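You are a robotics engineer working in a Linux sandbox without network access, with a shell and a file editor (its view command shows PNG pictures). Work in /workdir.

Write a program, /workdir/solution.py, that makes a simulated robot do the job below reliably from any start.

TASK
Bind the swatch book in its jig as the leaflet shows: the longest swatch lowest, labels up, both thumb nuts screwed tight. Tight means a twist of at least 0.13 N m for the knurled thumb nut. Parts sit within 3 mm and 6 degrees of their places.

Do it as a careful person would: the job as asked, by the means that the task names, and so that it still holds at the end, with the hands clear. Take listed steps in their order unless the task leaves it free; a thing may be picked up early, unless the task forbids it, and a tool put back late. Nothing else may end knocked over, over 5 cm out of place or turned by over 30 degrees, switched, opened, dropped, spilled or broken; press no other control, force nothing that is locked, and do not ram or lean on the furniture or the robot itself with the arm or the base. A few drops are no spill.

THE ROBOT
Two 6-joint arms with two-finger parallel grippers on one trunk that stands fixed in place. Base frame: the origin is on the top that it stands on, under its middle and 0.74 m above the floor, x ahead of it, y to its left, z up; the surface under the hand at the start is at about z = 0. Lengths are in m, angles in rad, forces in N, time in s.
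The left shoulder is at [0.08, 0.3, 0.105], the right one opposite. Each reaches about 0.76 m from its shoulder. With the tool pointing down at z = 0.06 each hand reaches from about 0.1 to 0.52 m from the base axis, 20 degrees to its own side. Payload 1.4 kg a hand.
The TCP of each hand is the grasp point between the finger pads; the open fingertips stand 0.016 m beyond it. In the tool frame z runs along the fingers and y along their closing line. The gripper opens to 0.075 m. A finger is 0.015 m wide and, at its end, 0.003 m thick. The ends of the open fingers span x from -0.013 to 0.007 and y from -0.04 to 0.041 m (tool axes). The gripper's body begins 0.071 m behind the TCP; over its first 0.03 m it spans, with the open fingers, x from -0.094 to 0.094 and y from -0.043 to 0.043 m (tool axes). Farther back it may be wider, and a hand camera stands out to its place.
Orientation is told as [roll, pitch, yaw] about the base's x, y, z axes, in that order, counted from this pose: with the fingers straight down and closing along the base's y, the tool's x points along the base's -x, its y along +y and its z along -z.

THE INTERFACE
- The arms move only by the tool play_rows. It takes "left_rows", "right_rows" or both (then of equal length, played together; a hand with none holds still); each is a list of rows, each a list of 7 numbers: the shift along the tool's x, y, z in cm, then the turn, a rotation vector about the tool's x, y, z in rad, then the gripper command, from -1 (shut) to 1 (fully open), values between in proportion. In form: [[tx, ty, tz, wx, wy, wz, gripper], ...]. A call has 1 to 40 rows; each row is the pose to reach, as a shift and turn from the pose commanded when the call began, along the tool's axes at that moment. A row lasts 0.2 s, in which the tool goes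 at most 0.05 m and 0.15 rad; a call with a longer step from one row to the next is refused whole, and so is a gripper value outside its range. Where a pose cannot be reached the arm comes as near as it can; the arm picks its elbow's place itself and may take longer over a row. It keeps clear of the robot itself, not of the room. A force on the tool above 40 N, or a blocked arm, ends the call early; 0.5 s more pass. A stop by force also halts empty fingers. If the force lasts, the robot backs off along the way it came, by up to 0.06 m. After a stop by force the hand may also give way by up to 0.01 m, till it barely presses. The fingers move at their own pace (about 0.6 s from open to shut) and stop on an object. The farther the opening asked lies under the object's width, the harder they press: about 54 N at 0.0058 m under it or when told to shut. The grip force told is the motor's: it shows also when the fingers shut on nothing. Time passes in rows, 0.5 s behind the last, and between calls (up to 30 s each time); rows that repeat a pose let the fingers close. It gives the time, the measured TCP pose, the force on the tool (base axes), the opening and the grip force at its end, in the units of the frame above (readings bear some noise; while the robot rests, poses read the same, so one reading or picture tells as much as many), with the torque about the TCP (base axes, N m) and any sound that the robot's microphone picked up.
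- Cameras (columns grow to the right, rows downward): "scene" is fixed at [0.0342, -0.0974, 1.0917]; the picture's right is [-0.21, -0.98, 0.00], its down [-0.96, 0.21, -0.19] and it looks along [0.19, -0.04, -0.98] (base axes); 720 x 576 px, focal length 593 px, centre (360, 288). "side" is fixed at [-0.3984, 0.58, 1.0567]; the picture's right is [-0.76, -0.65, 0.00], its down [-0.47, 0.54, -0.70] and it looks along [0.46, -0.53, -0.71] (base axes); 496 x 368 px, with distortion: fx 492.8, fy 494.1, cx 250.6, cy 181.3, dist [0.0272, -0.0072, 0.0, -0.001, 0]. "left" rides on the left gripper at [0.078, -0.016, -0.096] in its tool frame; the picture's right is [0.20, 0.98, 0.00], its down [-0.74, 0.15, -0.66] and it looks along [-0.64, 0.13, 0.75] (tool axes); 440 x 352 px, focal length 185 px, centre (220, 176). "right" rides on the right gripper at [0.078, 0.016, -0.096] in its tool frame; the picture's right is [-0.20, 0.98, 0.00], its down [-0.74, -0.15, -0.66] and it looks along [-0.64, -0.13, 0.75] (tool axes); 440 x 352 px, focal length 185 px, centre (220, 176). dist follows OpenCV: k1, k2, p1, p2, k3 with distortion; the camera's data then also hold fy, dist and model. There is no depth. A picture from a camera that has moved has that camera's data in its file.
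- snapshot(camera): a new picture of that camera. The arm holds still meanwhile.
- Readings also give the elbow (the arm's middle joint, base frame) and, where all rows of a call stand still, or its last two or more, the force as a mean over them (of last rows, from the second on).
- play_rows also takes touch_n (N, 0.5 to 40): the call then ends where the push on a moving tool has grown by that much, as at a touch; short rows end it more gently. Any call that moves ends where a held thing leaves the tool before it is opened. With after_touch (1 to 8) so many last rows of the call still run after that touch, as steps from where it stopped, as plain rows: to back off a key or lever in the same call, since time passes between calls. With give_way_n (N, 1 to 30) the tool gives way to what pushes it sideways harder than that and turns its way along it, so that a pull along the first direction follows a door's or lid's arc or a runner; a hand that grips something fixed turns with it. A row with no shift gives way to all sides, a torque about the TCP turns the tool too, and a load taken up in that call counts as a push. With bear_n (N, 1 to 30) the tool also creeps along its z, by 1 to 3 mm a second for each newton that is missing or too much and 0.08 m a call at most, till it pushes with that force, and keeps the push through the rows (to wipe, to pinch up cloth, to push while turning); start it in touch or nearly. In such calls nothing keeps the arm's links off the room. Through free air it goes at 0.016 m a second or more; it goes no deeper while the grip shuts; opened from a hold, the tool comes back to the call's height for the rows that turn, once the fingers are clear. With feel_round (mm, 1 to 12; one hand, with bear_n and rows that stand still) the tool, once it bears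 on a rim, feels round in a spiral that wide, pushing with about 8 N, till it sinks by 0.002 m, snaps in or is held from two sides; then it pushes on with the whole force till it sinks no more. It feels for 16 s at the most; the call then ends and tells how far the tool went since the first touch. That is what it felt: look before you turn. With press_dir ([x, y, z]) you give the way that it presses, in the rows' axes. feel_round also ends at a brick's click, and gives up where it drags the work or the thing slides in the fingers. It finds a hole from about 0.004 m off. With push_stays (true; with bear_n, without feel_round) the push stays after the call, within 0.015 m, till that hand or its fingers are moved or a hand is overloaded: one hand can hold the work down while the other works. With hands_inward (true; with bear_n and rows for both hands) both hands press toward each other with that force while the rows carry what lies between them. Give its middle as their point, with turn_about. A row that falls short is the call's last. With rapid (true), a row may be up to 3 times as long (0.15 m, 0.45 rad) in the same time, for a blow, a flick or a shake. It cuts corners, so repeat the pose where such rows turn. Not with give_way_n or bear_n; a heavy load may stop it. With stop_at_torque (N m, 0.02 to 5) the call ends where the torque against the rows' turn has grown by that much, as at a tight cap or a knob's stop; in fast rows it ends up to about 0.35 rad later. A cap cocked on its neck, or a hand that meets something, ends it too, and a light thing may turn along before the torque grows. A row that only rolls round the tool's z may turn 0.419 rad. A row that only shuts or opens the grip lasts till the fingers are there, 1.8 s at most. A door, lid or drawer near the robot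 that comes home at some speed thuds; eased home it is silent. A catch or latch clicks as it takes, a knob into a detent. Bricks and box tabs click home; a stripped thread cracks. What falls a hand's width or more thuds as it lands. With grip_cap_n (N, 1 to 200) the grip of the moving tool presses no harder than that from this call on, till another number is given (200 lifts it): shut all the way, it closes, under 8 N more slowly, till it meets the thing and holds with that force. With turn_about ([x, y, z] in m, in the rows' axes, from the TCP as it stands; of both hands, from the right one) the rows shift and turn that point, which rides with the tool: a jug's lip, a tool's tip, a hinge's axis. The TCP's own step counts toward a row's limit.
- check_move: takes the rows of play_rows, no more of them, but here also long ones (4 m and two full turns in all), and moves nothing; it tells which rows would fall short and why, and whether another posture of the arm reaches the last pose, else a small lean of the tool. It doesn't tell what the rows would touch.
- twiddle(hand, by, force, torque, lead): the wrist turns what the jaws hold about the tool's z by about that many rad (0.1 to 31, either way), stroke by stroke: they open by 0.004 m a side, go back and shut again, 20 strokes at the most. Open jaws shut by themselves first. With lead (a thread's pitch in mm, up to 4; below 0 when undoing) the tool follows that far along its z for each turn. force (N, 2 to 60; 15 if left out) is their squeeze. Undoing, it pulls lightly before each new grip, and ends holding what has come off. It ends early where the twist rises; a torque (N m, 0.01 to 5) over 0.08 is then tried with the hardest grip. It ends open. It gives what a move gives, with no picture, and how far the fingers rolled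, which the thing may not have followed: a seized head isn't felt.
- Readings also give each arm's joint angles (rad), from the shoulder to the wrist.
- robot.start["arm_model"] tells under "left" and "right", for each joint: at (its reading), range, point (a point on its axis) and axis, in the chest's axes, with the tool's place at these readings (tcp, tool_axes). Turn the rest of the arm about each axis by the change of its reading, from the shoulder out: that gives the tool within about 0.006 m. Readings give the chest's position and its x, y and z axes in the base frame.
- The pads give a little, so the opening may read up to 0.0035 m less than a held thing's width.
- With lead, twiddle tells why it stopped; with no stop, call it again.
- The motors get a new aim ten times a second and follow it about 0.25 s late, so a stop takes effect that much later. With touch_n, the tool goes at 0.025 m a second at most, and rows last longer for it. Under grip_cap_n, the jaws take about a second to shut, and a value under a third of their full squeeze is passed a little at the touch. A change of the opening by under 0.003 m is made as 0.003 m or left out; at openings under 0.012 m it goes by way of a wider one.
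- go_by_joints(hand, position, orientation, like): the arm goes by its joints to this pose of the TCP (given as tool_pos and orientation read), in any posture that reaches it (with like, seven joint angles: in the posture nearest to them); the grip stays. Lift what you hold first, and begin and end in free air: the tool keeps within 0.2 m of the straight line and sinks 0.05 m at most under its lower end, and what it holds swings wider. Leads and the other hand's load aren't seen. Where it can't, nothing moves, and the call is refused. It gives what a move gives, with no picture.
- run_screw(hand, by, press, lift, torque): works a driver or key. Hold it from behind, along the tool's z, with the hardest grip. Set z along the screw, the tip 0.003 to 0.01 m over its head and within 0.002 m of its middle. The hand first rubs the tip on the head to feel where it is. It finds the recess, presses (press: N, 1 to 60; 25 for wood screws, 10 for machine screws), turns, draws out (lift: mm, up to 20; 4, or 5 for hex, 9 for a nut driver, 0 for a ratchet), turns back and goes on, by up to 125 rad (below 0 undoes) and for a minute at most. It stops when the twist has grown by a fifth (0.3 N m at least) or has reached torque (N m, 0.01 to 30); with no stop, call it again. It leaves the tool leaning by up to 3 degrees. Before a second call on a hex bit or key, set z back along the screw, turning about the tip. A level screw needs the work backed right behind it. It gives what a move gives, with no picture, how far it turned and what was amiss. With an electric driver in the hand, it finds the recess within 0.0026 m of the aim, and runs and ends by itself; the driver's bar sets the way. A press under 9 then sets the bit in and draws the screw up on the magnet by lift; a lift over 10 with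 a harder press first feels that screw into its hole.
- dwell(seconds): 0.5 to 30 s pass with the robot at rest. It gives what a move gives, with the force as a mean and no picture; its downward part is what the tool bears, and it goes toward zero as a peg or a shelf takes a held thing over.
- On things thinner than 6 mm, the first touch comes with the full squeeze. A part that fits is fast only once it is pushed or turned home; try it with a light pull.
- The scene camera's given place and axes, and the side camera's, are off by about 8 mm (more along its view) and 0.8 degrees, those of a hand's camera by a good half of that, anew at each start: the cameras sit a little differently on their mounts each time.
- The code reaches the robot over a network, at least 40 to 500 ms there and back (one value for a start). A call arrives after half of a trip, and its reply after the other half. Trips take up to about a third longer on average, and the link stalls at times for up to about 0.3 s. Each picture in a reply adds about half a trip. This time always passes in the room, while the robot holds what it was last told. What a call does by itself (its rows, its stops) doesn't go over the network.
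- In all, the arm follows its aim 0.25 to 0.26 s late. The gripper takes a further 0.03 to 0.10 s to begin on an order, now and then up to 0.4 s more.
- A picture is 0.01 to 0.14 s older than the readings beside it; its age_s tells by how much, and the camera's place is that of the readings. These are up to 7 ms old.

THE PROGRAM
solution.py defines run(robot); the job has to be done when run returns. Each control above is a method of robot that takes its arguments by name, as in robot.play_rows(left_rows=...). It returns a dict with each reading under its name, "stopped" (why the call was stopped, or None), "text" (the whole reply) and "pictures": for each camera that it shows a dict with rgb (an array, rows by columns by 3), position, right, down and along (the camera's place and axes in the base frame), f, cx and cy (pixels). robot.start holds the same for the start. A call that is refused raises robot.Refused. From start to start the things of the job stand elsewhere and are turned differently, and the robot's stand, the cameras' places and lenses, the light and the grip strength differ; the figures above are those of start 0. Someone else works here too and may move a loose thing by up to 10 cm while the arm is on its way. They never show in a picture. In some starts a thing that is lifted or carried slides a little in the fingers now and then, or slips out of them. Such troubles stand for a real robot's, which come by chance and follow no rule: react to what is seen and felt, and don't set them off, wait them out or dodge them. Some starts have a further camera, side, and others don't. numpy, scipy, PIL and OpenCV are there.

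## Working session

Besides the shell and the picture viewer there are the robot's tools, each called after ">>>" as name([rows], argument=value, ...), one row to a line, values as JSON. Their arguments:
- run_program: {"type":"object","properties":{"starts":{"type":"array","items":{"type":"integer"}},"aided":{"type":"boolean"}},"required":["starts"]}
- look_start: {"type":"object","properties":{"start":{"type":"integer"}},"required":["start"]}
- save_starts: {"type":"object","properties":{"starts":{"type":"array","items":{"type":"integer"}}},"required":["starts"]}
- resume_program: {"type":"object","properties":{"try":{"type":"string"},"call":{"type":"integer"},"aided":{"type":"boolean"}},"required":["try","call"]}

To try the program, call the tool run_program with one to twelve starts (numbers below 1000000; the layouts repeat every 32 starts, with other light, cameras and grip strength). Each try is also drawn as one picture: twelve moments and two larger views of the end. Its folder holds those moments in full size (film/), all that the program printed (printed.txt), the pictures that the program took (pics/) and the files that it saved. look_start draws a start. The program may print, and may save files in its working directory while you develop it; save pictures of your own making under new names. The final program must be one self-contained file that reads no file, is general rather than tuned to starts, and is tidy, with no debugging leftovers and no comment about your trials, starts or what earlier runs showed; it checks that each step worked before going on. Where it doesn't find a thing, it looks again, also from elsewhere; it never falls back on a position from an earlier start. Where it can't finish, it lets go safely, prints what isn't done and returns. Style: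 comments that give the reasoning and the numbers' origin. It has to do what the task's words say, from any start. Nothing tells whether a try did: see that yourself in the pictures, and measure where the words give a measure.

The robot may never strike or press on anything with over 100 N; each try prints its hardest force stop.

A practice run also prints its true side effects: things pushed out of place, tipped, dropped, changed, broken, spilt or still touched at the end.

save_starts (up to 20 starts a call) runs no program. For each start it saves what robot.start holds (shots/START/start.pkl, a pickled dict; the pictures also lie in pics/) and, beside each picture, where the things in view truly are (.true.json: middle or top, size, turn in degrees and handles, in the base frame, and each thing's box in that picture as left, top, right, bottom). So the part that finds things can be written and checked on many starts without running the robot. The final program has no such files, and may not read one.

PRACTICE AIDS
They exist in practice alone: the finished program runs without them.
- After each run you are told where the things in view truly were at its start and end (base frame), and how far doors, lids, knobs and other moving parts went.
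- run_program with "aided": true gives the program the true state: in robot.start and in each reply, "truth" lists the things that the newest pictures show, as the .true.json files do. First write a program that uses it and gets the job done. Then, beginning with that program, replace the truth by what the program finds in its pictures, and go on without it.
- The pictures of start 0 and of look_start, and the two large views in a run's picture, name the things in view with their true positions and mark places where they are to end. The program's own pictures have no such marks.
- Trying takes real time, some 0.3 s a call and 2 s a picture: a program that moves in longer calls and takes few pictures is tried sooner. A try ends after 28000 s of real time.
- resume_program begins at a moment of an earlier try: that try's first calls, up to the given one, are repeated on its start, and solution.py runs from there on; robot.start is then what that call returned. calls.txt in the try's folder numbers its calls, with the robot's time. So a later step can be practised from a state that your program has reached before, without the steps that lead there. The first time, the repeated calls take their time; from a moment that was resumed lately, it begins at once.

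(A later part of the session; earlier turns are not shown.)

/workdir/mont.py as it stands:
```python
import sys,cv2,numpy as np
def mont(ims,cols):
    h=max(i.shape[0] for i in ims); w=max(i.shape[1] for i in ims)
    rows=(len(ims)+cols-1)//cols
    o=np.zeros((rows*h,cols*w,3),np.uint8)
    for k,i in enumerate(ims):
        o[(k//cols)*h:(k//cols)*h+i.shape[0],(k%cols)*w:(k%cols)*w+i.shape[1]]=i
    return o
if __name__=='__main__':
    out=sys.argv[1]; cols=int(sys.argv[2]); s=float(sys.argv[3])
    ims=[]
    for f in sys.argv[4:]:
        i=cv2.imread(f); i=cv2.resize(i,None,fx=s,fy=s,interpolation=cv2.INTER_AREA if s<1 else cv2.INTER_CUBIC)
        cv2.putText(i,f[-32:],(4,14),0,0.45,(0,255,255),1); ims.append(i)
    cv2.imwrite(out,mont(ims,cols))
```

```bash
cd /workdir; ls runs/* runs/*/pics; cat runs/004*/printed.txt; cat runs/004*/calls.txt
```

```text
runs/003_start0:
calls.txt
film
film.png
pics
printed.txt
solution.py

runs/003_start0/pics:
000_left.json
000_left.png
000_right.json
000_right.png
000_scene.json
000_scene.png
000_side.json
000_side.png
002_left.json
002_left.png

runs/004_start0:
calls.txt
film
film.png
pics
printed.txt
solution.py

runs/004_start0/pics:
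000_left.json
000_left.png
000_right.json
000_right.png
000_scene.json
000_scene.png
000_side.json
000_side.png
002_left.json
002_left.png
008_left.json
008_left.png
010_left.json
010_left.png
013_left.json
013_left.png
016_right.json
016_right.png
019_right.json
019_right.png
021_right.json
021_right.png
025_right.json
025_right.png
['Refused', 'start']
go 1.1 None [] L [0.3557, 0.2184, 0.0968] [-0.01, 0.049, -0.035] [7.2, -2.8, 2.2] R [0.4003, -0.2914, 0.122] [0.023, 0.003, -0.009] [-0.4, 0.2, -0.4]
snap dict_keys(['stopped', 'text', 'taken', 'truth', 'pictures']) taken
rows 3.4 None [] L [0.3573, 0.217, 0.0867] [-0.01, 0.033, -0.012] [7.3, -2.3, 1.8] R [0.4003, -0.2914, 0.122] [0.023, 0.003, -0.009] [-0.2, 0.7, 0.3]
rows 4.8 None [] L [0.3574, 0.217, 0.0866] [-0.01, 0.032, -0.012] [7.3, -1.3, 0.7] R [0.4003, -0.2914, 0.122] [0.023, 0.003, -0.009] [0.4, -0.7, -0.1]
{'stopped': None, 'text': 'left hand would fall short: row 1 (row 1: joint 4 at its end (1 is at the shoulder); short by 0.261 m and 0.0 rad; no clear posture reaches the last pose from here)', 'left hand would fall short': 'row 1 (row 1: joint 4 at its end (1 is at the shoulder); short by 0.261 m and 0.0 rad; no clear posture reaches the last pose from here)', 'truth': [{'name': 'back board', 'centre': [0.405, 0.19, 0.025], 'size': [0.06, 0.202, 0.05], 'yaw': -1.0, 'tilt': 0, 'foot_top_z': [0.0, 0.05]}, {'name': 'black swatch card', 'centre': [0.18, -0.411, 0.014], 'size': [0.054, 0.172, 0.004], 'yaw': -99.0, 'tilt': 0, 'foot_top_z': [0.012, 0.016]}, {'name': 'blue swatch card', 'centre': [0.22, 0.095, 0.014], 'size': [0.054, 0.16, 0.004], 'yaw': -110.0, 'tilt': 0, 'foot_top_z': [0.012, 0.016]}, {'name': 'green swatch card', 'centre': [0.278, 0.255, 0.014], 'size': [0.054, 0.148, 0.004], 'yaw': -110.0, 'tilt':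 0, 'foot_top_z': [0.012, 0.016]}, {'name': 'red swatch card', 'centre': [0.206, -0.243, 0.014], 'size': [0.054, 0.136, 0.004], 'yaw': -99.0, 'tilt': 0, 'foot_top_z': [0.012, 0.016]}, {'name': 'orange swatch card', 'centre': [0.249, 0.175, 0.014], 'size': [0.054, 0.124, 0.004], 'yaw': -110.0, 'tilt': 0, 'foot_top_z': [0.012, 0.016]}, {'name': 'yellow swatch card', 'centre': [0.167, -0.495, 0.014], 'size': [0.054, 0.112, 0.004], 'yaw': -99.0, 'tilt': 0, 'foot_top_z': [0.012, 0.016]}, {'name': 'pink swatch card', 'centre': [0.191, 0.015, 0.014], 'size': [0.054, 0.1, 0.004], 'yaw': -110.0, 'tilt': 0, 'foot_top_z': [0.012, 0.016]}, {'name': 'white swatch card', 'centre': [0.391, -0.45, 0.002], 'size': [0.054, 0.088, 0.004], 'yaw': 123.0, 'tilt': 0, 'foot_top_z': [0.0, 0.004]}, {'name': 'header card', 'centre': [0.364, -0.257, 0.014], 'size': [0.056, 0.071, 0.003], 'yaw': -87.0, 'tilt': 0, 'foot_top_z': [0.012, 0.015]}, {'name': 'binding strip', 'centre': [0.368, -0.337, 0.014], 'size': [0.018, 0.068, 0.004], 'yaw': -87.0, 'tilt': 0, 'foot_top_z': [0.012, 0.016]}, {'name': 'knurled thumb nut', 'centre': [0.433, -0.322, 0.007], 'size': [0.02, 0.019, 0.013], 'yaw': -139.0, 'tilt': 0, 'foot_top_z': [0.0, 0.013]}, {'name': 'ribbed rest', 'centre': [0.365, -0.292, 0.006], 'size': [0.14, 0.056, 0.012], 'yaw': -87.0, 'tilt': 0, 'foot_top_z': [0.0, 0.012]}, {'name': 'ribbed rest', 'centre': [0.234, 0.133, 0.006], 'size': [0.33, 0.08, 0.012], 'yaw': -110.0, 'tilt': 0, 'foot_top_z': [0.0, 0.012]}, {'name': 'binding leaflet', 'centre': [0.573, -0.108, 0.133], 'size': [0.42, 0.193, 0.265], 'yaw': -92.0, 'tilt': 0, 'foot_top_z': [0.0, 0.265]}, {'name': 'ribbed rest', 'centre': [0.187, -0.366, 0.006], 'size': [0.33, 0.08, 0.012], 'yaw': -99.0, 'tilt': 0, 'foot_top_z': [0.0, 0.012]}], 'pictures':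 {}}
go 7.1 None [] L [0.4071, 0.2526, 0.0713] [-0.028, -0.008, -1.489] [-6.9, 2.9, -2.3] R [0.4003, -0.2914, 0.122] [0.023, 0.003, -0.009] [0.7, 0.9, 0.2]
snap dict_keys(['stopped', 'text', 'taken', 'truth', 'pictures']) taken
go 9.1 None [] L [0.4152, 0.2111, 0.0723] [-0.009, -0.014, -1.59] [-8.3, 2.9, -2.8] R [0.4003, -0.2914, 0.122] [0.023, 0.003, -0.009] [0.1, -0.5, -0.7]
snap dict_keys(['stopped', 'text', 'taken', 'truth', 'pictures']) taken
go 11.7 None [] L [0.2476, 0.1047, 0.0481] [-0.002, 0.038, -0.426] [5.0, -4.0, 1.8] R [0.4003, -0.2914, 0.122] [0.023, 0.003, -0.009] [0.8, 0.3, 0.7]
snap dict_keys(['stopped', 'text', 'taken', 'truth', 'pictures']) taken
go 14.3 None [] L [0.2529, 0.3475, 0.143] [-0.003, 0.002, -0.306] [-0.9, -1.2, -3.9] R [0.4003, -0.2913, 0.122] [0.023, 0.003, -0.009] [-0.8, -0.2, 0.0]
go 15.9 None [] L [0.2507, 0.349, 0.1435] [-0.009, 0.01, -0.339] [-0.5, -0.9, -3.5] R [0.3668, -0.0812, 0.0634] [0.004, 0.031, 0.061] [-7.9, -5.1, -1.9]
snap dict_keys(['stopped', 'text', 'taken', 'truth', 'pictures']) taken
go 18.1 None [] L [0.2509, 0.3489, 0.1438] [-0.009, 0.011, -0.34] [-1.0, -0.4, -3.0] R [0.3039, -0.0755, 0.1024] [0.025, -0.004, 0.024] [5.1, 3.8, 2.6]
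snap dict_keys(['stopped', 'text', 'taken', 'truth', 'pictures']) taken
go 20.5 None [] L [0.251, 0.3489, 0.144] [-0.009, 0.009, -0.34] [-0.4, -0.6, -3.4] R [0.4194, -0.3225, 0.043] [0.003, 0.021, -0.059] [-8.9, -0.1, -0.7]
snap dict_keys(['stopped', 'text', 'taken', 'truth', 'pictures']) taken
go 22.6 None [] L [0.2508, 0.349, 0.1442] [-0.009, 0.009, -0.34] [-0.4, -0.4, -2.9] R [0.4076, -0.4247, 0.1058] [-0.002, -0.014, -0.051] [-0.4, -0.4, -1.9]
go 24.6 None [] L [0.2508, 0.3491, 0.1444] [-0.007, 0.009, -0.34] [-0.3, -0.9, -2.9] R [0.3445, -0.1003, 0.1533] [-0.065, -0.838, 0.096] [3.4, 4.6, 3.2]
snap dict_keys(['stopped', 'text', 'taken', 'truth', 'pictures']) taken
Traceback (most recent call last):
  File "solution.py", line 36, in run
    r=rec('go',robot.go_by_joints(hand='right',position=[0.2,-0.6,0.2],orientation=[0,0,-1]))
               ~~~~~~~~~~~~~~~~~~^^^^^^^^^^^^^^^^^^^^^^^^^^^^^^^^^^^^^^^^^^^^^^^^^^^^^^^^^^^
Refused: it found no way there; nothing moved
1 1.1 s go_by_joints
2 1.7 s snapshot
3 3.4 s play_rows
4 4.8 s play_rows
5 5.4 s check_move
6 7.1 s go_by_joints
7 7.6 s snapshot
8 9.1 s go_by_joints
9 9.6 s snapshot
10 11.7 s go_by_joints
11 12.3 s snapshot
12 14.3 s go_by_joints
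13 15.9 s go_by_joints
14 16.4 s snapshot
15 18.1 s go_by_joints
16 18.5 s snapshot
17 20.5 s go_by_joints
18 21.0 s snapshot
19 22.6 s go_by_joints
20 24.6 s go_by_joints
21 25.1 s snapshot
```

```bash
cd /workdir; python3 mont.py v/a.png 2 2 runs/004_start0/pics/{002_left,008_left,010_left,013_left}.png; python3 mont.py v/b.png 2 2 runs/004_start0/pics/{016,019,021,025}_right.png
```

```text
(no output)
```

View /workdir/v/a.png

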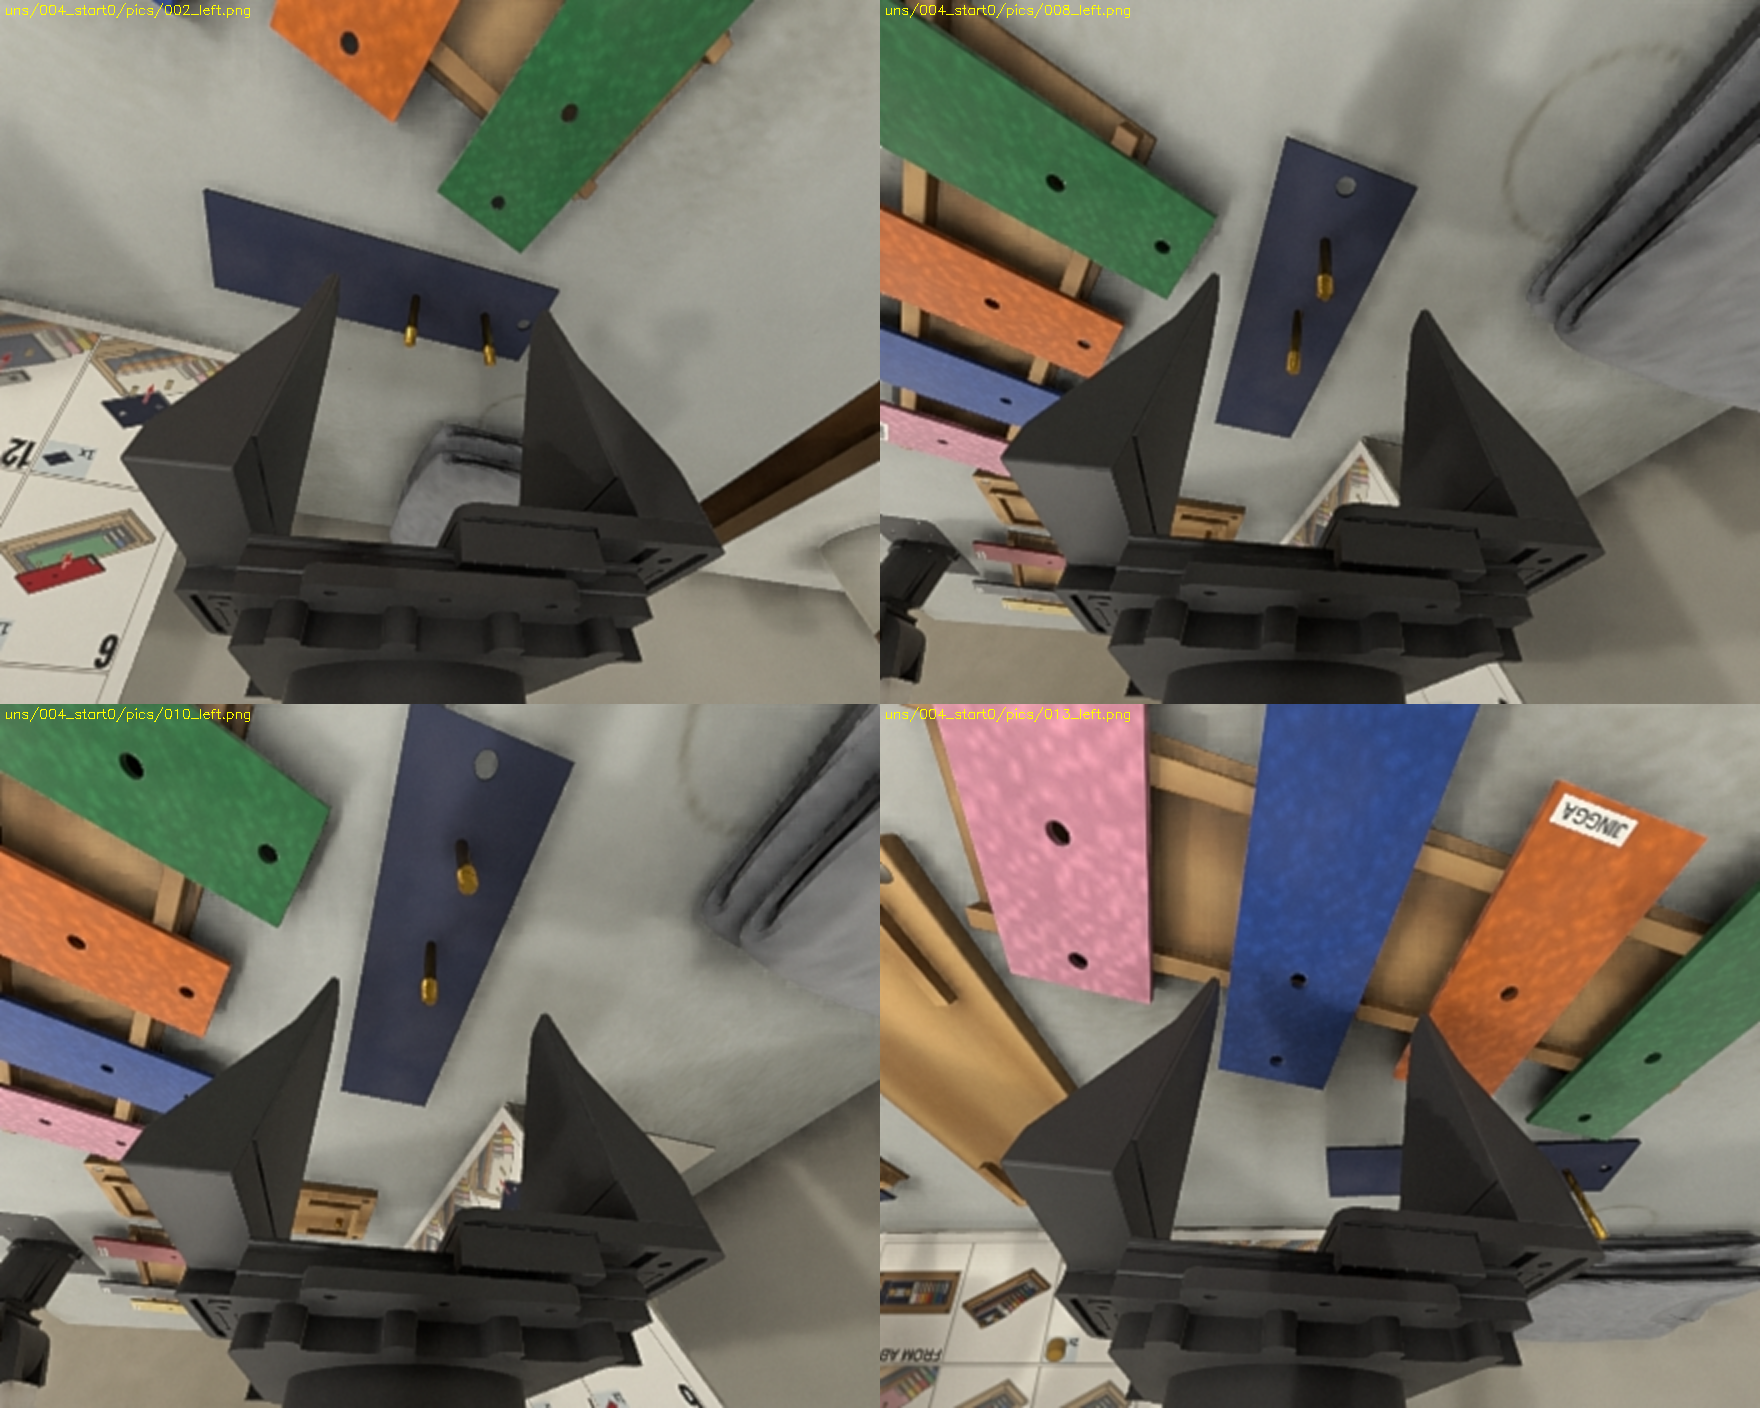

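View /workdir/v/b.png

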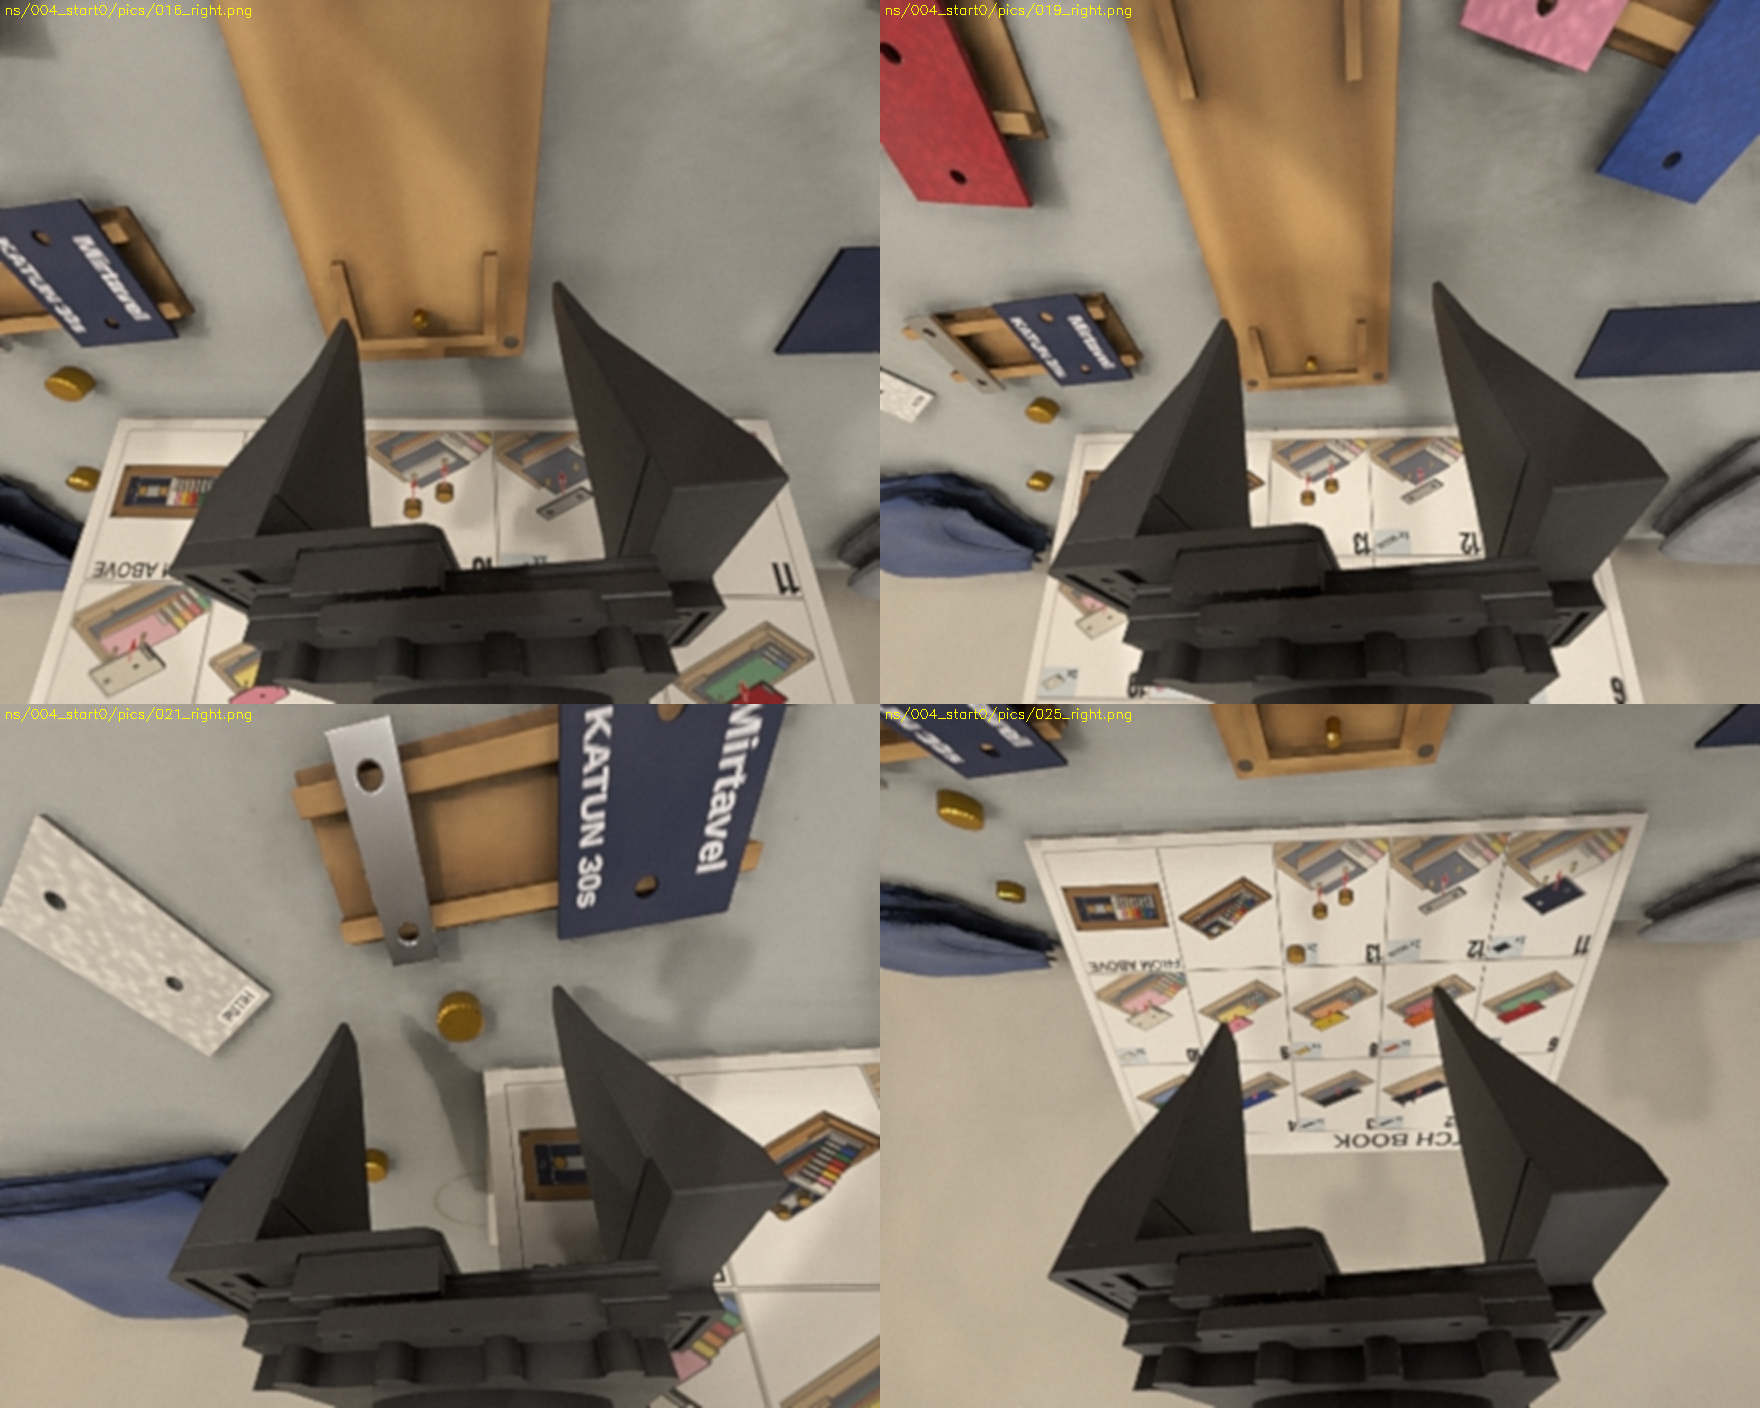

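```bash
cd /workdir; python3 - <<'E'
import pickle,numpy as np
for s in range(32):
    d=pickle.load(open(f'shots/{s}/start.pkl','rb'))
    P=d['pictures']
    print(s,[(c,p['rgb'].shape[:2],p['f'],p['cx'],p['cy'],p.get('model')) for c,p in P.items() if c!='side'], np.round(P['scene']['position'],2), d['left_tool_pos'],d['right_tool_pos'],d['chest position'][2]) if s%3==0 or s==14 else None
    for c in ('left','right','scene'):
        if 'dist' in P[c]: print('   dist',s,c,P[c]['dist'],P[c]['fy'],P[c]['model'])
E
mkdir -p src; cat > src/kin0.py <<'E'
import numpy as np, time, pickle
from scipy.spatial.transform import Rotation as Rot
R0=np.diag([-1.,1.,-1.])
def Rof(o): return Rot.from_euler('xyz',o).as_matrix()@R0
def oof(R): return Rot.from_matrix(R@R0).as_euler('xyz')
def rv(w): return Rot.from_rotvec(w).as_matrix()
def lg(R): return Rot.from_matrix(R).as_rotvec()
J=[0,1,3,4,5,6]
class Kin:
    def __init__(s,start,h):
        m=start['arm_model'][h]; c=np.array(start['chest position'])
        s.at=np.array(m['at'])[J]; s.pt=np.array(m['point'])[J]+c; s.ax=np.array(m['axis'])[J]; s.ax/=np.linalg.norm(s.ax,axis=1)[:,None]
        s.p=np.array(m['tcp'])+c; s.R=Rot.from_matrix(np.array(m['tool_axes']).T).as_matrix(); s.rng=np.array(m['range'])[J]
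    def fk(s,q,jac=False):
        R=np.eye(3); t=np.zeros(3); A=[];P=[]
        for i in range(6):
            A.append(R@s.ax[i]); P.append(R@s.pt[i]+t)
            Ri=rv(s.ax[i]*(q[i]-s.at[i])); t=t+R@(s.pt[i]-Ri@s.pt[i]); R=R@Ri
        p=R@s.p+t; Rt=R@s.R
        if jac:
            A=np.array(A);P=np.array(P); return p,Rt,np.vstack([np.cross(A,p-P).T,A.T])
        return p,Rt
    def ik(s,p,R,q):
        q=np.array(q,float)
        for k in range(50):
            p0,Ra,Jm=s.fk(q,True); e=np.r_[p-p0,lg(R@Ra.T)]
            if np.abs(e).max()<1e-7: break
            d=np.linalg.solve(Jm.T@Jm+1e-6*np.eye(6),Jm.T@e); q+=d*min(1,0.3/np.abs(d).max())
        return q
class Arm:
    def __init__(s,robot,h):
        s.r=robot;s.h=h;s.k=Kin(robot.start,h); s.upd(robot.start); s.g=1
    def upd(s,r):
        s.last=r; s.p=np.array(r[s.h+'_tool_pos']); s.R=Rof(r[s.h+'_orientation']); s.qr=np.array(r[s.h+'_joint angles'])[J]; s.q=s.k.ik(s.p,s.R,s.qr); s.F=np.array(r[s.h+'_ft_force']); s.T=np.array(r[s.h+'_wrist_torque'])
    def go(s,p,o):
        r=s.r.go_by_joints(hand=s.h,position=list(map(float,p)),orientation=list(map(float,o))); s.upd(r); s.cp=np.array(p,float); s.cR=Rof(o); s.qc=s.k.ik(s.cp,s.cR,s.q); return r
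    def rows(s,poses,**kw):
        rows=[[*map(float,s.cR.T@(p-s.cp)*100),*map(float,lg(s.cR.T@R)),s.g] for p,R in poses]
        r=s.r.play_rows(**{s.h+'_rows':rows},**kw); s.upd(r); s.cp,s.cR=poses[-1]; s.qc=s.k.ik(s.cp,s.cR,s.q); return r
    def qrows(s,qs,**kw): return s.rows([s.k.fk(q) for q in qs],**kw)
E
cat src/kin0.py - > solution.py <<'E'
def run(robot):
    log=[]
    np.set_printoptions(precision=4,suppress=True,linewidth=200)
    for h,sg,p in (('left',1,[0.33,0.1,0.10]),('left',1,[0.25,0.35,0.10]),('right',-1,[0.33,-0.15,0.10])):
        a=Arm(robot,h); a.go(p,[0,0,0]); q0=a.qc.copy()
        print('fk check',a.q-a.qr)
        sc=np.array([1,1,1,3,3,3])*0.004
        def rec(tag):
            log.append((h,tag,a.qc.copy(),a.q.copy(),a.F,a.T,a.last['t'])); print(h,tag,a.last['t'],'c',(a.qc-q0)*1e3,'q',(a.q-q0)*1e3)
        rec('go')
        for k in [1,2,3,4,5,6,7,8,7,6,5,4,3,2,1,0,-1,-2,-3,-4,-4,-4,0]:
            a.qrows([q0+sc*k]); rec(k)
        for amp in (5,8):
            a.qrows([q0+sc*amp*(1-i/12)*(-1)**(i//1)*0.6 for i in range(13)],rapid=True); rec('dither')
            a.qrows([q0+sc*amp*(1-i/24)*np.sin(i*np.pi/2) for i in range(25)]); rec('dither2')
        robot.dwell(seconds=5); a.qrows([q0]); rec('dwell')
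    pickle.dump(log,open('log.pkl','wb'))
E
```

```text
0 [('scene', (576, 720), 593.4, 360.0, 288.0, None), ('right', (352, 440), 185.1, 220.0, 176.0, None), ('left', (352, 440), 185.1, 220.0, 176.0, None)] [ 0.03 -0.1   1.09] [0.3987, 0.2919, 0.1154] [0.4002, -0.2917, 0.122] 0.105
3 [('scene', (576, 720), 567.5, 360.0, 288.0, None), ('right', (352, 440), 185.1, 220.0, 176.0, None), ('left', (352, 440), 185.1, 220.0, 176.0, None)] [0.01 0.13 1.09] [0.3984, 0.2925, 0.1191] [0.399, -0.2932, 0.125] 0.105
6 [('scene', (576, 720), 637.6, 360.0, 288.0, None), ('right', (352, 440), 185.1, 220.0, 176.0, None), ('left', (352, 440), 185.1, 220.0, 176.0, None)] [-0.15  0.26  1.05] [0.4001, 0.2919, 0.1163] [0.3988, -0.2931, 0.1231] 0.1049
9 [('scene', (576, 720), 580.8, 360.0, 288.0, None), ('right', (352, 440), 185.1, 220.0, 176.0, None), ('left', (352, 440), 185.1, 220.0, 176.0, None)] [ 0.04 -0.21  1.1 ] [0.4005, 0.2922, 0.1156] [0.3985, -0.2933, 0.1226] 0.105
12 [('scene', (576, 720), 571.2, 360.0, 288.0, None), ('right', (352, 440), 185.1, 220.0, 176.0, None), ('left', (352, 440), 185.1, 220.0, 176.0, None)] [0.17 0.07 1.12] [0.3991, 0.2921, 0.1146] [0.3999, -0.2924, 0.1226] 0.1048
14 [('scene', (576, 720), 543.2, 360.0, 288.0, None), ('right', (352, 440), 185.1, 220.0, 176.0, None), ('left', (352, 440), 185.1, 220.0, 176.0, None)] [ 0.4  -0.25  1.13] [0.3078, 0.2933, 0.1298] [0.3997, -0.2945, 0.122] 0.1048
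15 [('scene', (576, 720), 594.8, 360.0, 288.0, None), ('right', (352, 440), 185.1, 220.0, 176.0, None), ('left', (352, 440), 185.1, 220.0, 176.0, None)] [0.02 0.21 1.09] [0.399, 0.292, 0.1155] [0.3994, -0.2932, 0.1225] 0.1051
18 [('scene', (576, 720), 690.9, 360.0, 288.0, None), ('right', (352, 440), 185.1, 220.0, 176.0, None), ('left', (352, 440), 185.1, 220.0, 176.0, None)] [ 0.29 -0.44  1.45] [0.3994, 0.2921, 0.1151] [0.3986, -0.2936, 0.1226] 0.1049
21 [('scene', (576, 720), 509.7, 360.0, 288.0, None), ('right', (352, 440), 185.1, 220.0, 176.0, None), ('left', (352, 440), 185.1, 220.0, 176.0, None)] [ 0.22 -0.36  1.14] [0.3995, 0.2926, 0.1176] [0.3983, -0.2932, 0.1222] 0.1052
24 [('scene', (576, 720), 791.3, 360.0, 288.0, None), ('right', (352, 440), 185.1, 220.0, 176.0, None), ('left', (352, 440), 185.1, 220.0, 176.0, None)] [0.48 0.32 1.46] [0.3992, 0.2925, 0.1151] [0.4003, -0.2936, 0.1223] 0.105
27 [('scene', (576, 720), 791.3, 360.0, 288.0, None), ('right', (352, 440), 185.1, 220.0, 176.0, None), ('left', (352, 440), 185.1, 220.0, 176.0, None)] [-0.29  0.15  1.35] [0.3978, 0.2932, 0.1066] [0.4008, -0.2925, 0.1225] 0.1051
30 [('scene', (576, 720), 791.3, 360.0, 288.0, None), ('right', (352, 440), 185.1, 220.0, 176.0, None), ('left', (352, 440), 185.1, 220.0, 176.0, None)] [-0.17 -0.01  1.4 ] [0.4003, 0.2924, 0.1156] [0.3984, -0.2931, 0.1227] 0.105
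```

>>> run_program(starts=[0])

```text
start 0: the program crashed; ended at 45 s after 28 calls; force stops 0; side effects: none; picture: runs/005_start0/film.png
truly, at the start (base frame, m): back board middle [0.405, 0.19, 0.025], turned -1.0 degrees; black swatch card middle [0.18, -0.411, 0.014], turned -99.0 degrees; blue swatch card middle [0.22, 0.095, 0.014], turned -110.0 degrees; green swatch card middle [0.278, 0.255, 0.014], turned -110.0 degrees; red swatch card middle [0.206, -0.243, 0.014], turned -99.0 degrees; orange swatch card middle [0.249, 0.175, 0.014], turned -110.0 degrees; yellow swatch card middle [0.167, -0.495, 0.014], turned -99.0 degrees; pink swatch card middle [0.191, 0.015, 0.014], turned -110.0 degrees; white swatch card middle [0.391, -0.45, 0.002], turned 123.0 degrees; header card middle [0.364, -0.257, 0.014], turned -87.0 degrees; binding strip middle [0.368, -0.337, 0.014], turned -87.0 degrees; knurled thumb nut middle [0.433, -0.322, 0.007], turned -139.0 degrees; ribbed rest middle [0.365, -0.292, 0.006], turned -87.0 degrees; folded grey t-shirt middle [0.613, 0.36, 0.031], turned -3.0 degrees; folded grey t-shirt middle [0.603, 0.362, 0.01], turned -2.0 degrees; binding leaflet middle [0.573, -0.108, 0.133], turned -92.0 degrees
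truly, at the end (base frame, m): back board middle [0.405, 0.19, 0.025], turned -1.0 degrees; black swatch card middle [0.18, -0.411, 0.014], turned -99.0 degrees; blue swatch card middle [0.22, 0.095, 0.014], turned -110.0 degrees; green swatch card middle [0.278, 0.255, 0.014], turned -110.0 degrees; red swatch card middle [0.206, -0.243, 0.014], turned -99.0 degrees; orange swatch card middle [0.249, 0.175, 0.014], turned -110.0 degrees; yellow swatch card middle [0.167, -0.495, 0.014], turned -99.0 degrees; pink swatch card middle [0.191, 0.015, 0.014], turned -110.0 degrees; white swatch card middle [0.391, -0.45, 0.002], turned 123.0 degrees; header card middle [0.364, -0.257, 0.014], turned -87.0 degrees; binding strip middle [0.368, -0.337, 0.014], turned -87.0 degrees; knurled thumb nut middle [0.433, -0.322, 0.007], turned -139.0 degrees; ribbed rest middle [0.365, -0.292, 0.006], turned -87.0 degrees; ribbed rest middle [0.234, 0.133, 0.006], turned -110.0 degrees; binding leaflet middle [0.573, -0.108, 0.133], turned -92.0 degrees; ribbed rest middle [0.187, -0.366, 0.006], turned -99.0 degrees
17.9 c [12.     11.9998 12.0002 36.     36.     36.    ] q [15.4026 29.9673 15.8907 56.2951 56.5004 46.6135]
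left 2 19.2 c [ 8.      7.9997  8.0005 23.9999 24.     24.    ] q [12.724  29.3308 15.2909 45.1025 43.8025 36.5592]
left 1 20.4 c [ 3.9999  3.9995  4.0008 11.9997 12.     12.    ] q [10.3233 28.9427 15.6878 30.6924 31.2119 25.9698]
left 0 21.7 c [-0. -0.  0. -0. -0. -0.] q [ 3.9694 29.0592 14.3911 24.9535 18.3677 15.3526]
left -1 23.1 c [ -4.  -4.  -4. -12. -12. -12.] q [ 3.8963 27.9289  6.3137 14.6884  7.9566 -0.5193]
left -2 24.2 c [ -8.  -8.  -8. -24. -24. -24.] q [-0.1277 20.6506  6.5844 -7.4118 -4.1277 -9.2352]
left -3 25.5 c [-12. -12. -12. -36. -36. -36.] q [ -4.3778  20.0386   5.6382 -13.9754 -15.365  -18.4053]
left -4 26.8 c [-16. -16. -16. -48. -48. -48.] q [ -5.6457  19.929   -0.8835 -22.9538 -24.3867 -35.4955]
left -4 28.0 c [-16. -16. -16. -48. -48. -48.] q [ -9.1284  13.8237   0.8682 -32.4006 -30.191  -36.8622]
left -4 29.2 c [-16. -16. -16. -48. -48. -48.] q [ -9.4094  14.4698  -0.8382 -31.3319 -30.1959 -37.1433]
left 0 30.4 c [ 0.     -0.      0.0001 -0.0001  0.      0.    ] q [ -3.8439  16.1383  -2.2839 -17.7716 -19.8658 -19.7393]
left dither 34.1 c [ 0. -0.  0. -0. -0.  0.] q [-1.253  14.2175  0.6824 -6.2314 -3.1399 -1.2757]
left dither2 40.1 c [-0. -0.  0. -0. -0. -0.] q [ 1.3283 12.292   2.8127 -2.91    0.5364 -0.7034]
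left dither 43.7 c [-0. -0.  0. -0. -0. -0.] q [ 0.7316 13.4181  0.0783  6.8951  6.0146 -2.3188]
Traceback (most recent call last):
  File "solution.py", line 55, in run
    a.qrows([q0+sc*amp*(1-i/24)*np.sin(i*np.pi/2) for i in range(25)]); rec('dither2')
    ~~~~~~~^^^^^^^^^^^^^^^^^^^^^^^^^^^^^^^^^^^^^^^^^^^^^^^^^^^^^^^^^^^
  File "solution.py", line 40, in qrows
    def qrows(s,qs,**kw): return s.rows([s.k.fk(q) for q in qs],**kw)
                                 ~~~~~~^^^^^^^^^^^^^^^^^^^^^^^^^^^^^^
  File "solution.py", line 39, in rows
    r=s.r.play_rows(**{s.h+'_rows':rows},**kw); s.upd(r); s.cp,s.cR=poses[-1]; s.qc=s.k.ik(s.cp,s.cR,s.q); return r
Refused: row 2 steps farther than a row can; nothing moved
```

```bash
cd /workdir; d=$(ls -d runs/* | tail -1); ls $d; sed -e 's/\.\([0-9]\)[0-9]*/.\1/g' -e 's/  */ /g' $d/printed.txt
```

```text
calls.txt
film
film.png
pics
printed.txt
solution.py
fk check [ 0.0 0.0 -0.0 0.0 -0.0 0.0]
left go 1.4 c [0. 0. 0. 0. 0. 0.] q [ 7.4 34.9 -17.8 23.1 -18.3 -48.9]
left 1 2.7 c [ 4. 4. 4.0 11.9 12. 12. ] q [ 6.9 30.3 -10.7 19.9 -4.9 -2.4]
left 2 4.0 c [ 8. 8. 8.0 24. 24. 24. ] q [ 8.4 29.8 -9.0 20.9 3.6 13.0]
left 3 5.2 c [12. 12. 12. 36. 36. 36.] q [11.8 28.4 3.5 22.1 17.7 25.5]
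left 4 6.5 c [16. 16. 16. 48. 48. 48.] q [11.8 29.6 1.3 31.8 29.5 35.6]
left 5 7.8 c [20. 20. 20. 60. 60. 60.] q [15.6 29.1 3.4 40.4 42.7 47.9]
left 6 9.0 c [24. 24. 24. 72.0 72. 72.0] q [14.9 28.8 7.9 53.3 53.3 57.3]
left 7 10.2 c [28. 27.9 28. 84.0 84. 84. ] q [19.9 30.3 14.0 64.6 64.9 70.6]
left 8 11.4 c [32. 32. 32. 96. 96. 96.] q [20.8 29.0 16.9 76.6 72.7 80.7]
left 7 12.8 c [28. 28. 28. 84. 84. 84.] q [20.9 29.8 17.0 78.6 73.1 80.8]
left 6 14.1 c [24. 24. 24. 72. 72. 72.] q [20.9 30.2 16.3 78.3 72.2 81.7]
left 5 15.4 c [20. 20. 20. 60. 60. 60.] q [19.8 30.1 16.7 75.2 69.6 76.5]
left 4 16.7 c [16. 15.9 16.0 48. 48. 48. ] q [15.4 29.1 16.7 68.2 65.4 60.9]
left 3 17.9 c [12. 11.9 12.0 36. 36. 36. ] q [15.4 29.9 15.8 56.2 56.5 46.6]
left 2 19.2 c [ 8. 7.9 8.0 23.9 24. 24. ] q [12.7 29.3 15.2 45.1 43.8 36.5]
left 1 20.4 c [ 3.9 3.9 4.0 11.9 12. 12. ] q [10.3 28.9 15.6 30.6 31.2 25.9]
left 0 21.7 c [-0. -0. 0. -0. -0. -0.] q [ 3.9 29.0 14.3 24.9 18.3 15.3]
left -1 23.1 c [ -4. -4. -4. -12. -12. -12.] q [ 3.8 27.9 6.3 14.6 7.9 -0.5]
left -2 24.2 c [ -8. -8. -8. -24. -24. -24.] q [-0.1 20.6 6.5 -7.4 -4.1 -9.2]
left -3 25.5 c [-12. -12. -12. -36. -36. -36.] q [ -4.3 20.0 5.6 -13.9 -15.3 -18.4]
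left -4 26.8 c [-16. -16. -16. -48. -48. -48.] q [ -5.6 19.9 -0.8 -22.9 -24.3 -35.4]
left -4 28.0 c [-16. -16. -16. -48. -48. -48.] q [ -9.1 13.8 0.8 -32.4 -30.1 -36.8]
left -4 29.2 c [-16. -16. -16. -48. -48. -48.] q [ -9.4 14.4 -0.8 -31.3 -30.1 -37.1]
left 0 30.4 c [ 0. -0. 0.0 -0.0 0. 0. ] q [ -3.8 16.1 -2.2 -17.7 -19.8 -19.7]
left dither 34.1 c [ 0. -0. 0. -0. -0. 0.] q [-1.2 14.2 0.6 -6.2 -3.1 -1.2]
left dither2 40.1 c [-0. -0. 0. -0. -0. -0.] q [ 1.3 12.2 2.8 -2.9 0.5 -0.7]
left dither 43.7 c [-0. -0. 0. -0. -0. -0.] q [ 0.7 13.4 0.0 6.8 6.0 -2.3]
Traceback (most recent call last):
 File "solution.py", line 55, in run
 a.qrows([q0+sc*amp*(1-i/24)*np.sin(i*np.pi/2) for i in range(25)]); rec('dither2')
 ~~~~~~~^^^^^^^^^^^^^^^^^^^^^^^^^^^^^^^^^^^^^^^^^^^^^^^^^^^^^^^^^^^
 File "solution.py", line 40, in qrows
 def qrows(s,qs,**kw): return s.rows([s.k.fk(q) for q in qs],**kw)
 ~~~~~~^^^^^^^^^^^^^^^^^^^^^^^^^^^^^^
 File "solution.py", line 39, in rows
 r=s.r.play_rows(**{s.h+'_rows':rows},**kw); s.upd(r); s.cp,s.cR=poses[-1]; s.qc=s.k.ik(s.cp,s.cR,s.q); return r
Refused: row 2 steps farther than a row can; nothing moved
```

```bash
cd /workdir; cat src/kin0.py - > solution.py <<'E'
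def run(robot):
    log=[]
    np.set_printoptions(precision=1,suppress=True,linewidth=200)
    rng=np.random.default_rng(0)
    for h,sg,p in (('left',1,[0.33,0.1,0.10]),('right',-1,[0.33,-0.25,0.08])):
        a=Arm(robot,h); a.go(p,[0,0,0]); q0=a.qc.copy()
        def rec(tag):
            log.append((h,tag,a.qc.copy(),a.q.copy(),a.F,a.T,a.last['t'])); print(h[0],tag,'c',(a.qc-q0)*1e3,'e',(a.q-a.qc)*1e3)
        rec('go')
        a.qrows([q0]*2); rec('hold')
        if h=='left':
          for k in range(1,28):
            a.qrows([q0+np.array([0,0,0,1,1,1])*0.002*k]); rec('w')
        amp=np.array([30,40,40,50,50,50])*1e-3
        for n in (1,3,6):
          for sgn in (1,-1):
            for rep in range(3):
                qt=q0+rng.normal(size=6)*0.003
                a.qrows([qt-sgn*amp/2]+[qt-sgn*amp]*2+[qt-sgn*amp*(1-(i+1)/n) for i in range(n)]+[qt],rapid=True); rec(f'app n{n} s{sgn}')
        for n in (10,20,36):
            for rep in range(3):
                qt=q0+rng.normal(size=6)*0.003
                a.qrows([qt+amp*0.8*(1-i/n*0.8)*(-1)**i for i in range(n)]+[qt],rapid=True); rec(f'dith n{n}')
    pickle.dump(log,open('log.pkl','wb'))
E
```

```text
(no output)
```

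>>> run_program(starts=[0], aided=true)

```text
start 0: the program ran to its end; ended at 233 s after 85 calls; force stops 0; side effects: none; picture: runs/006_start0/film.png
truly, at the start (base frame, m): back board middle [0.405, 0.19, 0.025], turned -1.0 degrees; black swatch card middle [0.18, -0.411, 0.014], turned -99.0 degrees; blue swatch card middle [0.22, 0.095, 0.014], turned -110.0 degrees; green swatch card middle [0.278, 0.255, 0.014], turned -110.0 degrees; red swatch card middle [0.206, -0.243, 0.014], turned -99.0 degrees; orange swatch card middle [0.249, 0.175, 0.014], turned -110.0 degrees; yellow swatch card middle [0.167, -0.495, 0.014], turned -99.0 degrees; pink swatch card middle [0.191, 0.015, 0.014], turned -110.0 degrees; white swatch card middle [0.391, -0.45, 0.002], turned 123.0 degrees; header card middle [0.364, -0.257, 0.014], turned -87.0 degrees; binding strip middle [0.368, -0.337, 0.014], turned -87.0 degrees; knurled thumb nut middle [0.433, -0.322, 0.007], turned -139.0 degrees; ribbed rest middle [0.365, -0.292, 0.006], turned -87.0 degrees; folded grey t-shirt middle [0.613, 0.36, 0.031], turned -3.0 degrees; folded grey t-shirt middle [0.603, 0.362, 0.01], turned -2.0 degrees; binding leaflet middle [0.573, -0.108, 0.133], turned -92.0 degrees
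truly, at the end (base frame, m): back board middle [0.405, 0.19, 0.025], turned -1.0 degrees; black swatch card middle [0.18, -0.411, 0.014], turned -99.0 degrees; blue swatch card middle [0.22, 0.095, 0.014], turned -110.0 degrees; green swatch card middle [0.278, 0.255, 0.014], turned -110.0 degrees; red swatch card middle [0.206, -0.243, 0.014], turned -99.0 degrees; orange swatch card middle [0.249, 0.175, 0.014], turned -110.0 degrees; yellow swatch card middle [0.167, -0.495, 0.014], turned -99.0 degrees; pink swatch card middle [0.191, 0.015, 0.014], turned -110.0 degrees; white swatch card middle [0.391, -0.45, 0.002], turned 123.0 degrees; header card middle [0.364, -0.257, 0.014], turned -87.0 degrees; binding strip middle [0.368, -0.337, 0.014], turned -87.0 degrees; knurled thumb nut middle [0.433, -0.322, 0.007], turned -139.0 degrees; knurled thumb nut middle [0.537, -0.389, 0.007], turned -104.0 degrees; ribbed rest middle [0.365, -0.292, 0.006], turned -87.0 degrees; ribbed rest middle [0.234, 0.133, 0.006], turned -110.0 degrees; ribbed rest middle [0.187, -0.366, 0.006], turned -99.0 degrees
-0.9  0.3 -2.5 -1.5 -0.  -4.5] e [-2.   5.7  2.1 -1.4  4.3 -5.4]
l dith n36 c [ 0.9 -0.3 -3.6 -7.2  1.5 -0.9] e [-1.   8.3  9.   0.3  5.  -1.2]
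r go c [0. 0. 0. 0. 0. 0.] e [ -8.4  28.5 -22.4  50.7 -21.4 -29.6]
r hold c [-0. -0. -0.  0.  0. -0.] e [ -7.6  26.4 -18.8  24.8 -20.7 -17.6]
r app n1 s1 c [-1.6 -0.7  5.4 -0.1  0.3 -4.5] e [-15.  -14.3  -9.4 -18.9 -21.6 -24.2]
r app n1 s1 c [4.9 2.8 3.2 0.1 2.7 1.1] e [-14.8 -17.   -8.  -22.2 -23.4 -23. ]
r app n1 s1 c [ 1.8 -0.5 -4.4  3.1 -5.8 -0.7] e [-10.9 -14.5 -10.9 -21.2 -15.8 -20.5]
r app n1 s-1 c [-0.6 -3.1  1.8 -0.6 -1.3  1.6] e [ 9.9 23.7 13.8 19.1 17.  17.5]
r app n1 s-1 c [-1.4  4.2  1.1 -1.4 -5.8 -3.9] e [11.  18.7 16.8 19.9 19.9 18.2]
r app n1 s-1 c [ 3.3 -0.2 -0.8  4.9 -3.8 -1.8] e [11.8 23.2 14.4 22.6 16.9 19.5]
r app n3 s1 c [-1.4  1.8 -2.  -1.8 -4.8  2.2] e [ -8.4 -10.8 -14.3 -18.3 -16.9 -17.1]
r app n3 s1 c [ 2.4 -1.4  0.5 -3.9 -1.4  4.1] e [ -9.8  -9.8 -14.2 -21.5 -17.5 -16.6]
r app n3 s1 c [ 0.4  6.9 -2.4  1.7 -0.6  1.7] e [ -7.6 -18.3 -10.3 -24.9 -17.7 -12.1]
r app n3 s-1 c [-0.  -1.7 -2.6  9.2 -0.2 -6. ] e [10.6 22.  15.3 19.6 18.2 16.3]
r app n3 s-1 c [-1.9  2.  -1.5  4.1  3.  -0.5] e [ 8.6 17.8 22.2 23.1 18.7 15.8]
r app n3 s-1 c [-1.4 -3.  -2.1 -4.4  3.6  4.8] e [ 7.7 20.1 20.6 23.9 19.9 17.3]
r app n6 s1 c [-3.8 -3.5 -5.3 -2.9 -9.3 -3.4] e [ -9.2  -9.5 -12.6 -15.6 -19.2 -16.6]
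r app n6 s1 c [ 3.9 -1.   2.6 -1.5  5.3  0.6] e [ -9.1 -12.9 -18.9 -19.9 -21.3 -20. ]
r app n6 s1 c [-1.1  7.7 -1.  -3.7  0.6 -0.1] e [-10.9 -21.8  -9.4 -20.4 -22.  -15. ]
r app n6 s-1 c [ 3.2 -2.8  2.4  2.6 -2.   0.5] e [ 8.4 20.3 21.  18.5 19.6 15.8]
r app n6 s-1 c [-2.5  7.  -2.1 -1.4 -3.2 -1. ] e [ 7.6 17.4 23.7 17.8 18.8 13.8]
r app n6 s-1 c [-0.   2.3 -1.8 -0.6 -4.2 -2.5] e [11.9 22.6 16.3 23.5 23.8 19.1]
r dith n10 c [ 8.3  3.1 -2.3 -4.  -2.9 -0.1] e [ 2.7 16.1 10.2 14.1 13.   6. ]
r dith n10 c [ 0.1 -2.2 -3.9  4.3  1.4 -1.1] e [ 5.6 13.1  6.3  6.4  9.   3.8]
r dith n10 c [-0.7 -1.6 -8.8  0.3 -3.2 -3. ] e [ 3.  13.2  4.7  9.5 10.6  1.3]
r dith n20 c [-1.9  2.2 -3.5 -4.3  1.9  2.3] e [ 2.3  9.3 -0.  12.   6.7  0.1]
r dith n20 c [-2.9  1.7 -0.9  0.9 -3.8  2.5] e [ 3.2  8.9  0.8  5.8 10.1  0.8]
r dith n20 c [  3.6   1.9   1.7 -11.3   0.8  -0.1] e [-1.3  5.8  6.2  8.7  4.2  4.4]
r dith n36 c [-0.4 -1.9  0.2  1.2 -0.8 -1.4] e [ 1.8  8.1  0.3 -2.9  7.1  2.7]
r dith n36 c [ 3.7 -3.3  3.1  0.5 -2.4 -0.9] e [-0.4  9.2  0.4  0.1  7.9 -0.8]
r dith n36 c [-2.8  2.   1.  -1.7 -3.3  0.9] e [ 1.5  1.8  6.7  2.8  6.4 -2.2]
```

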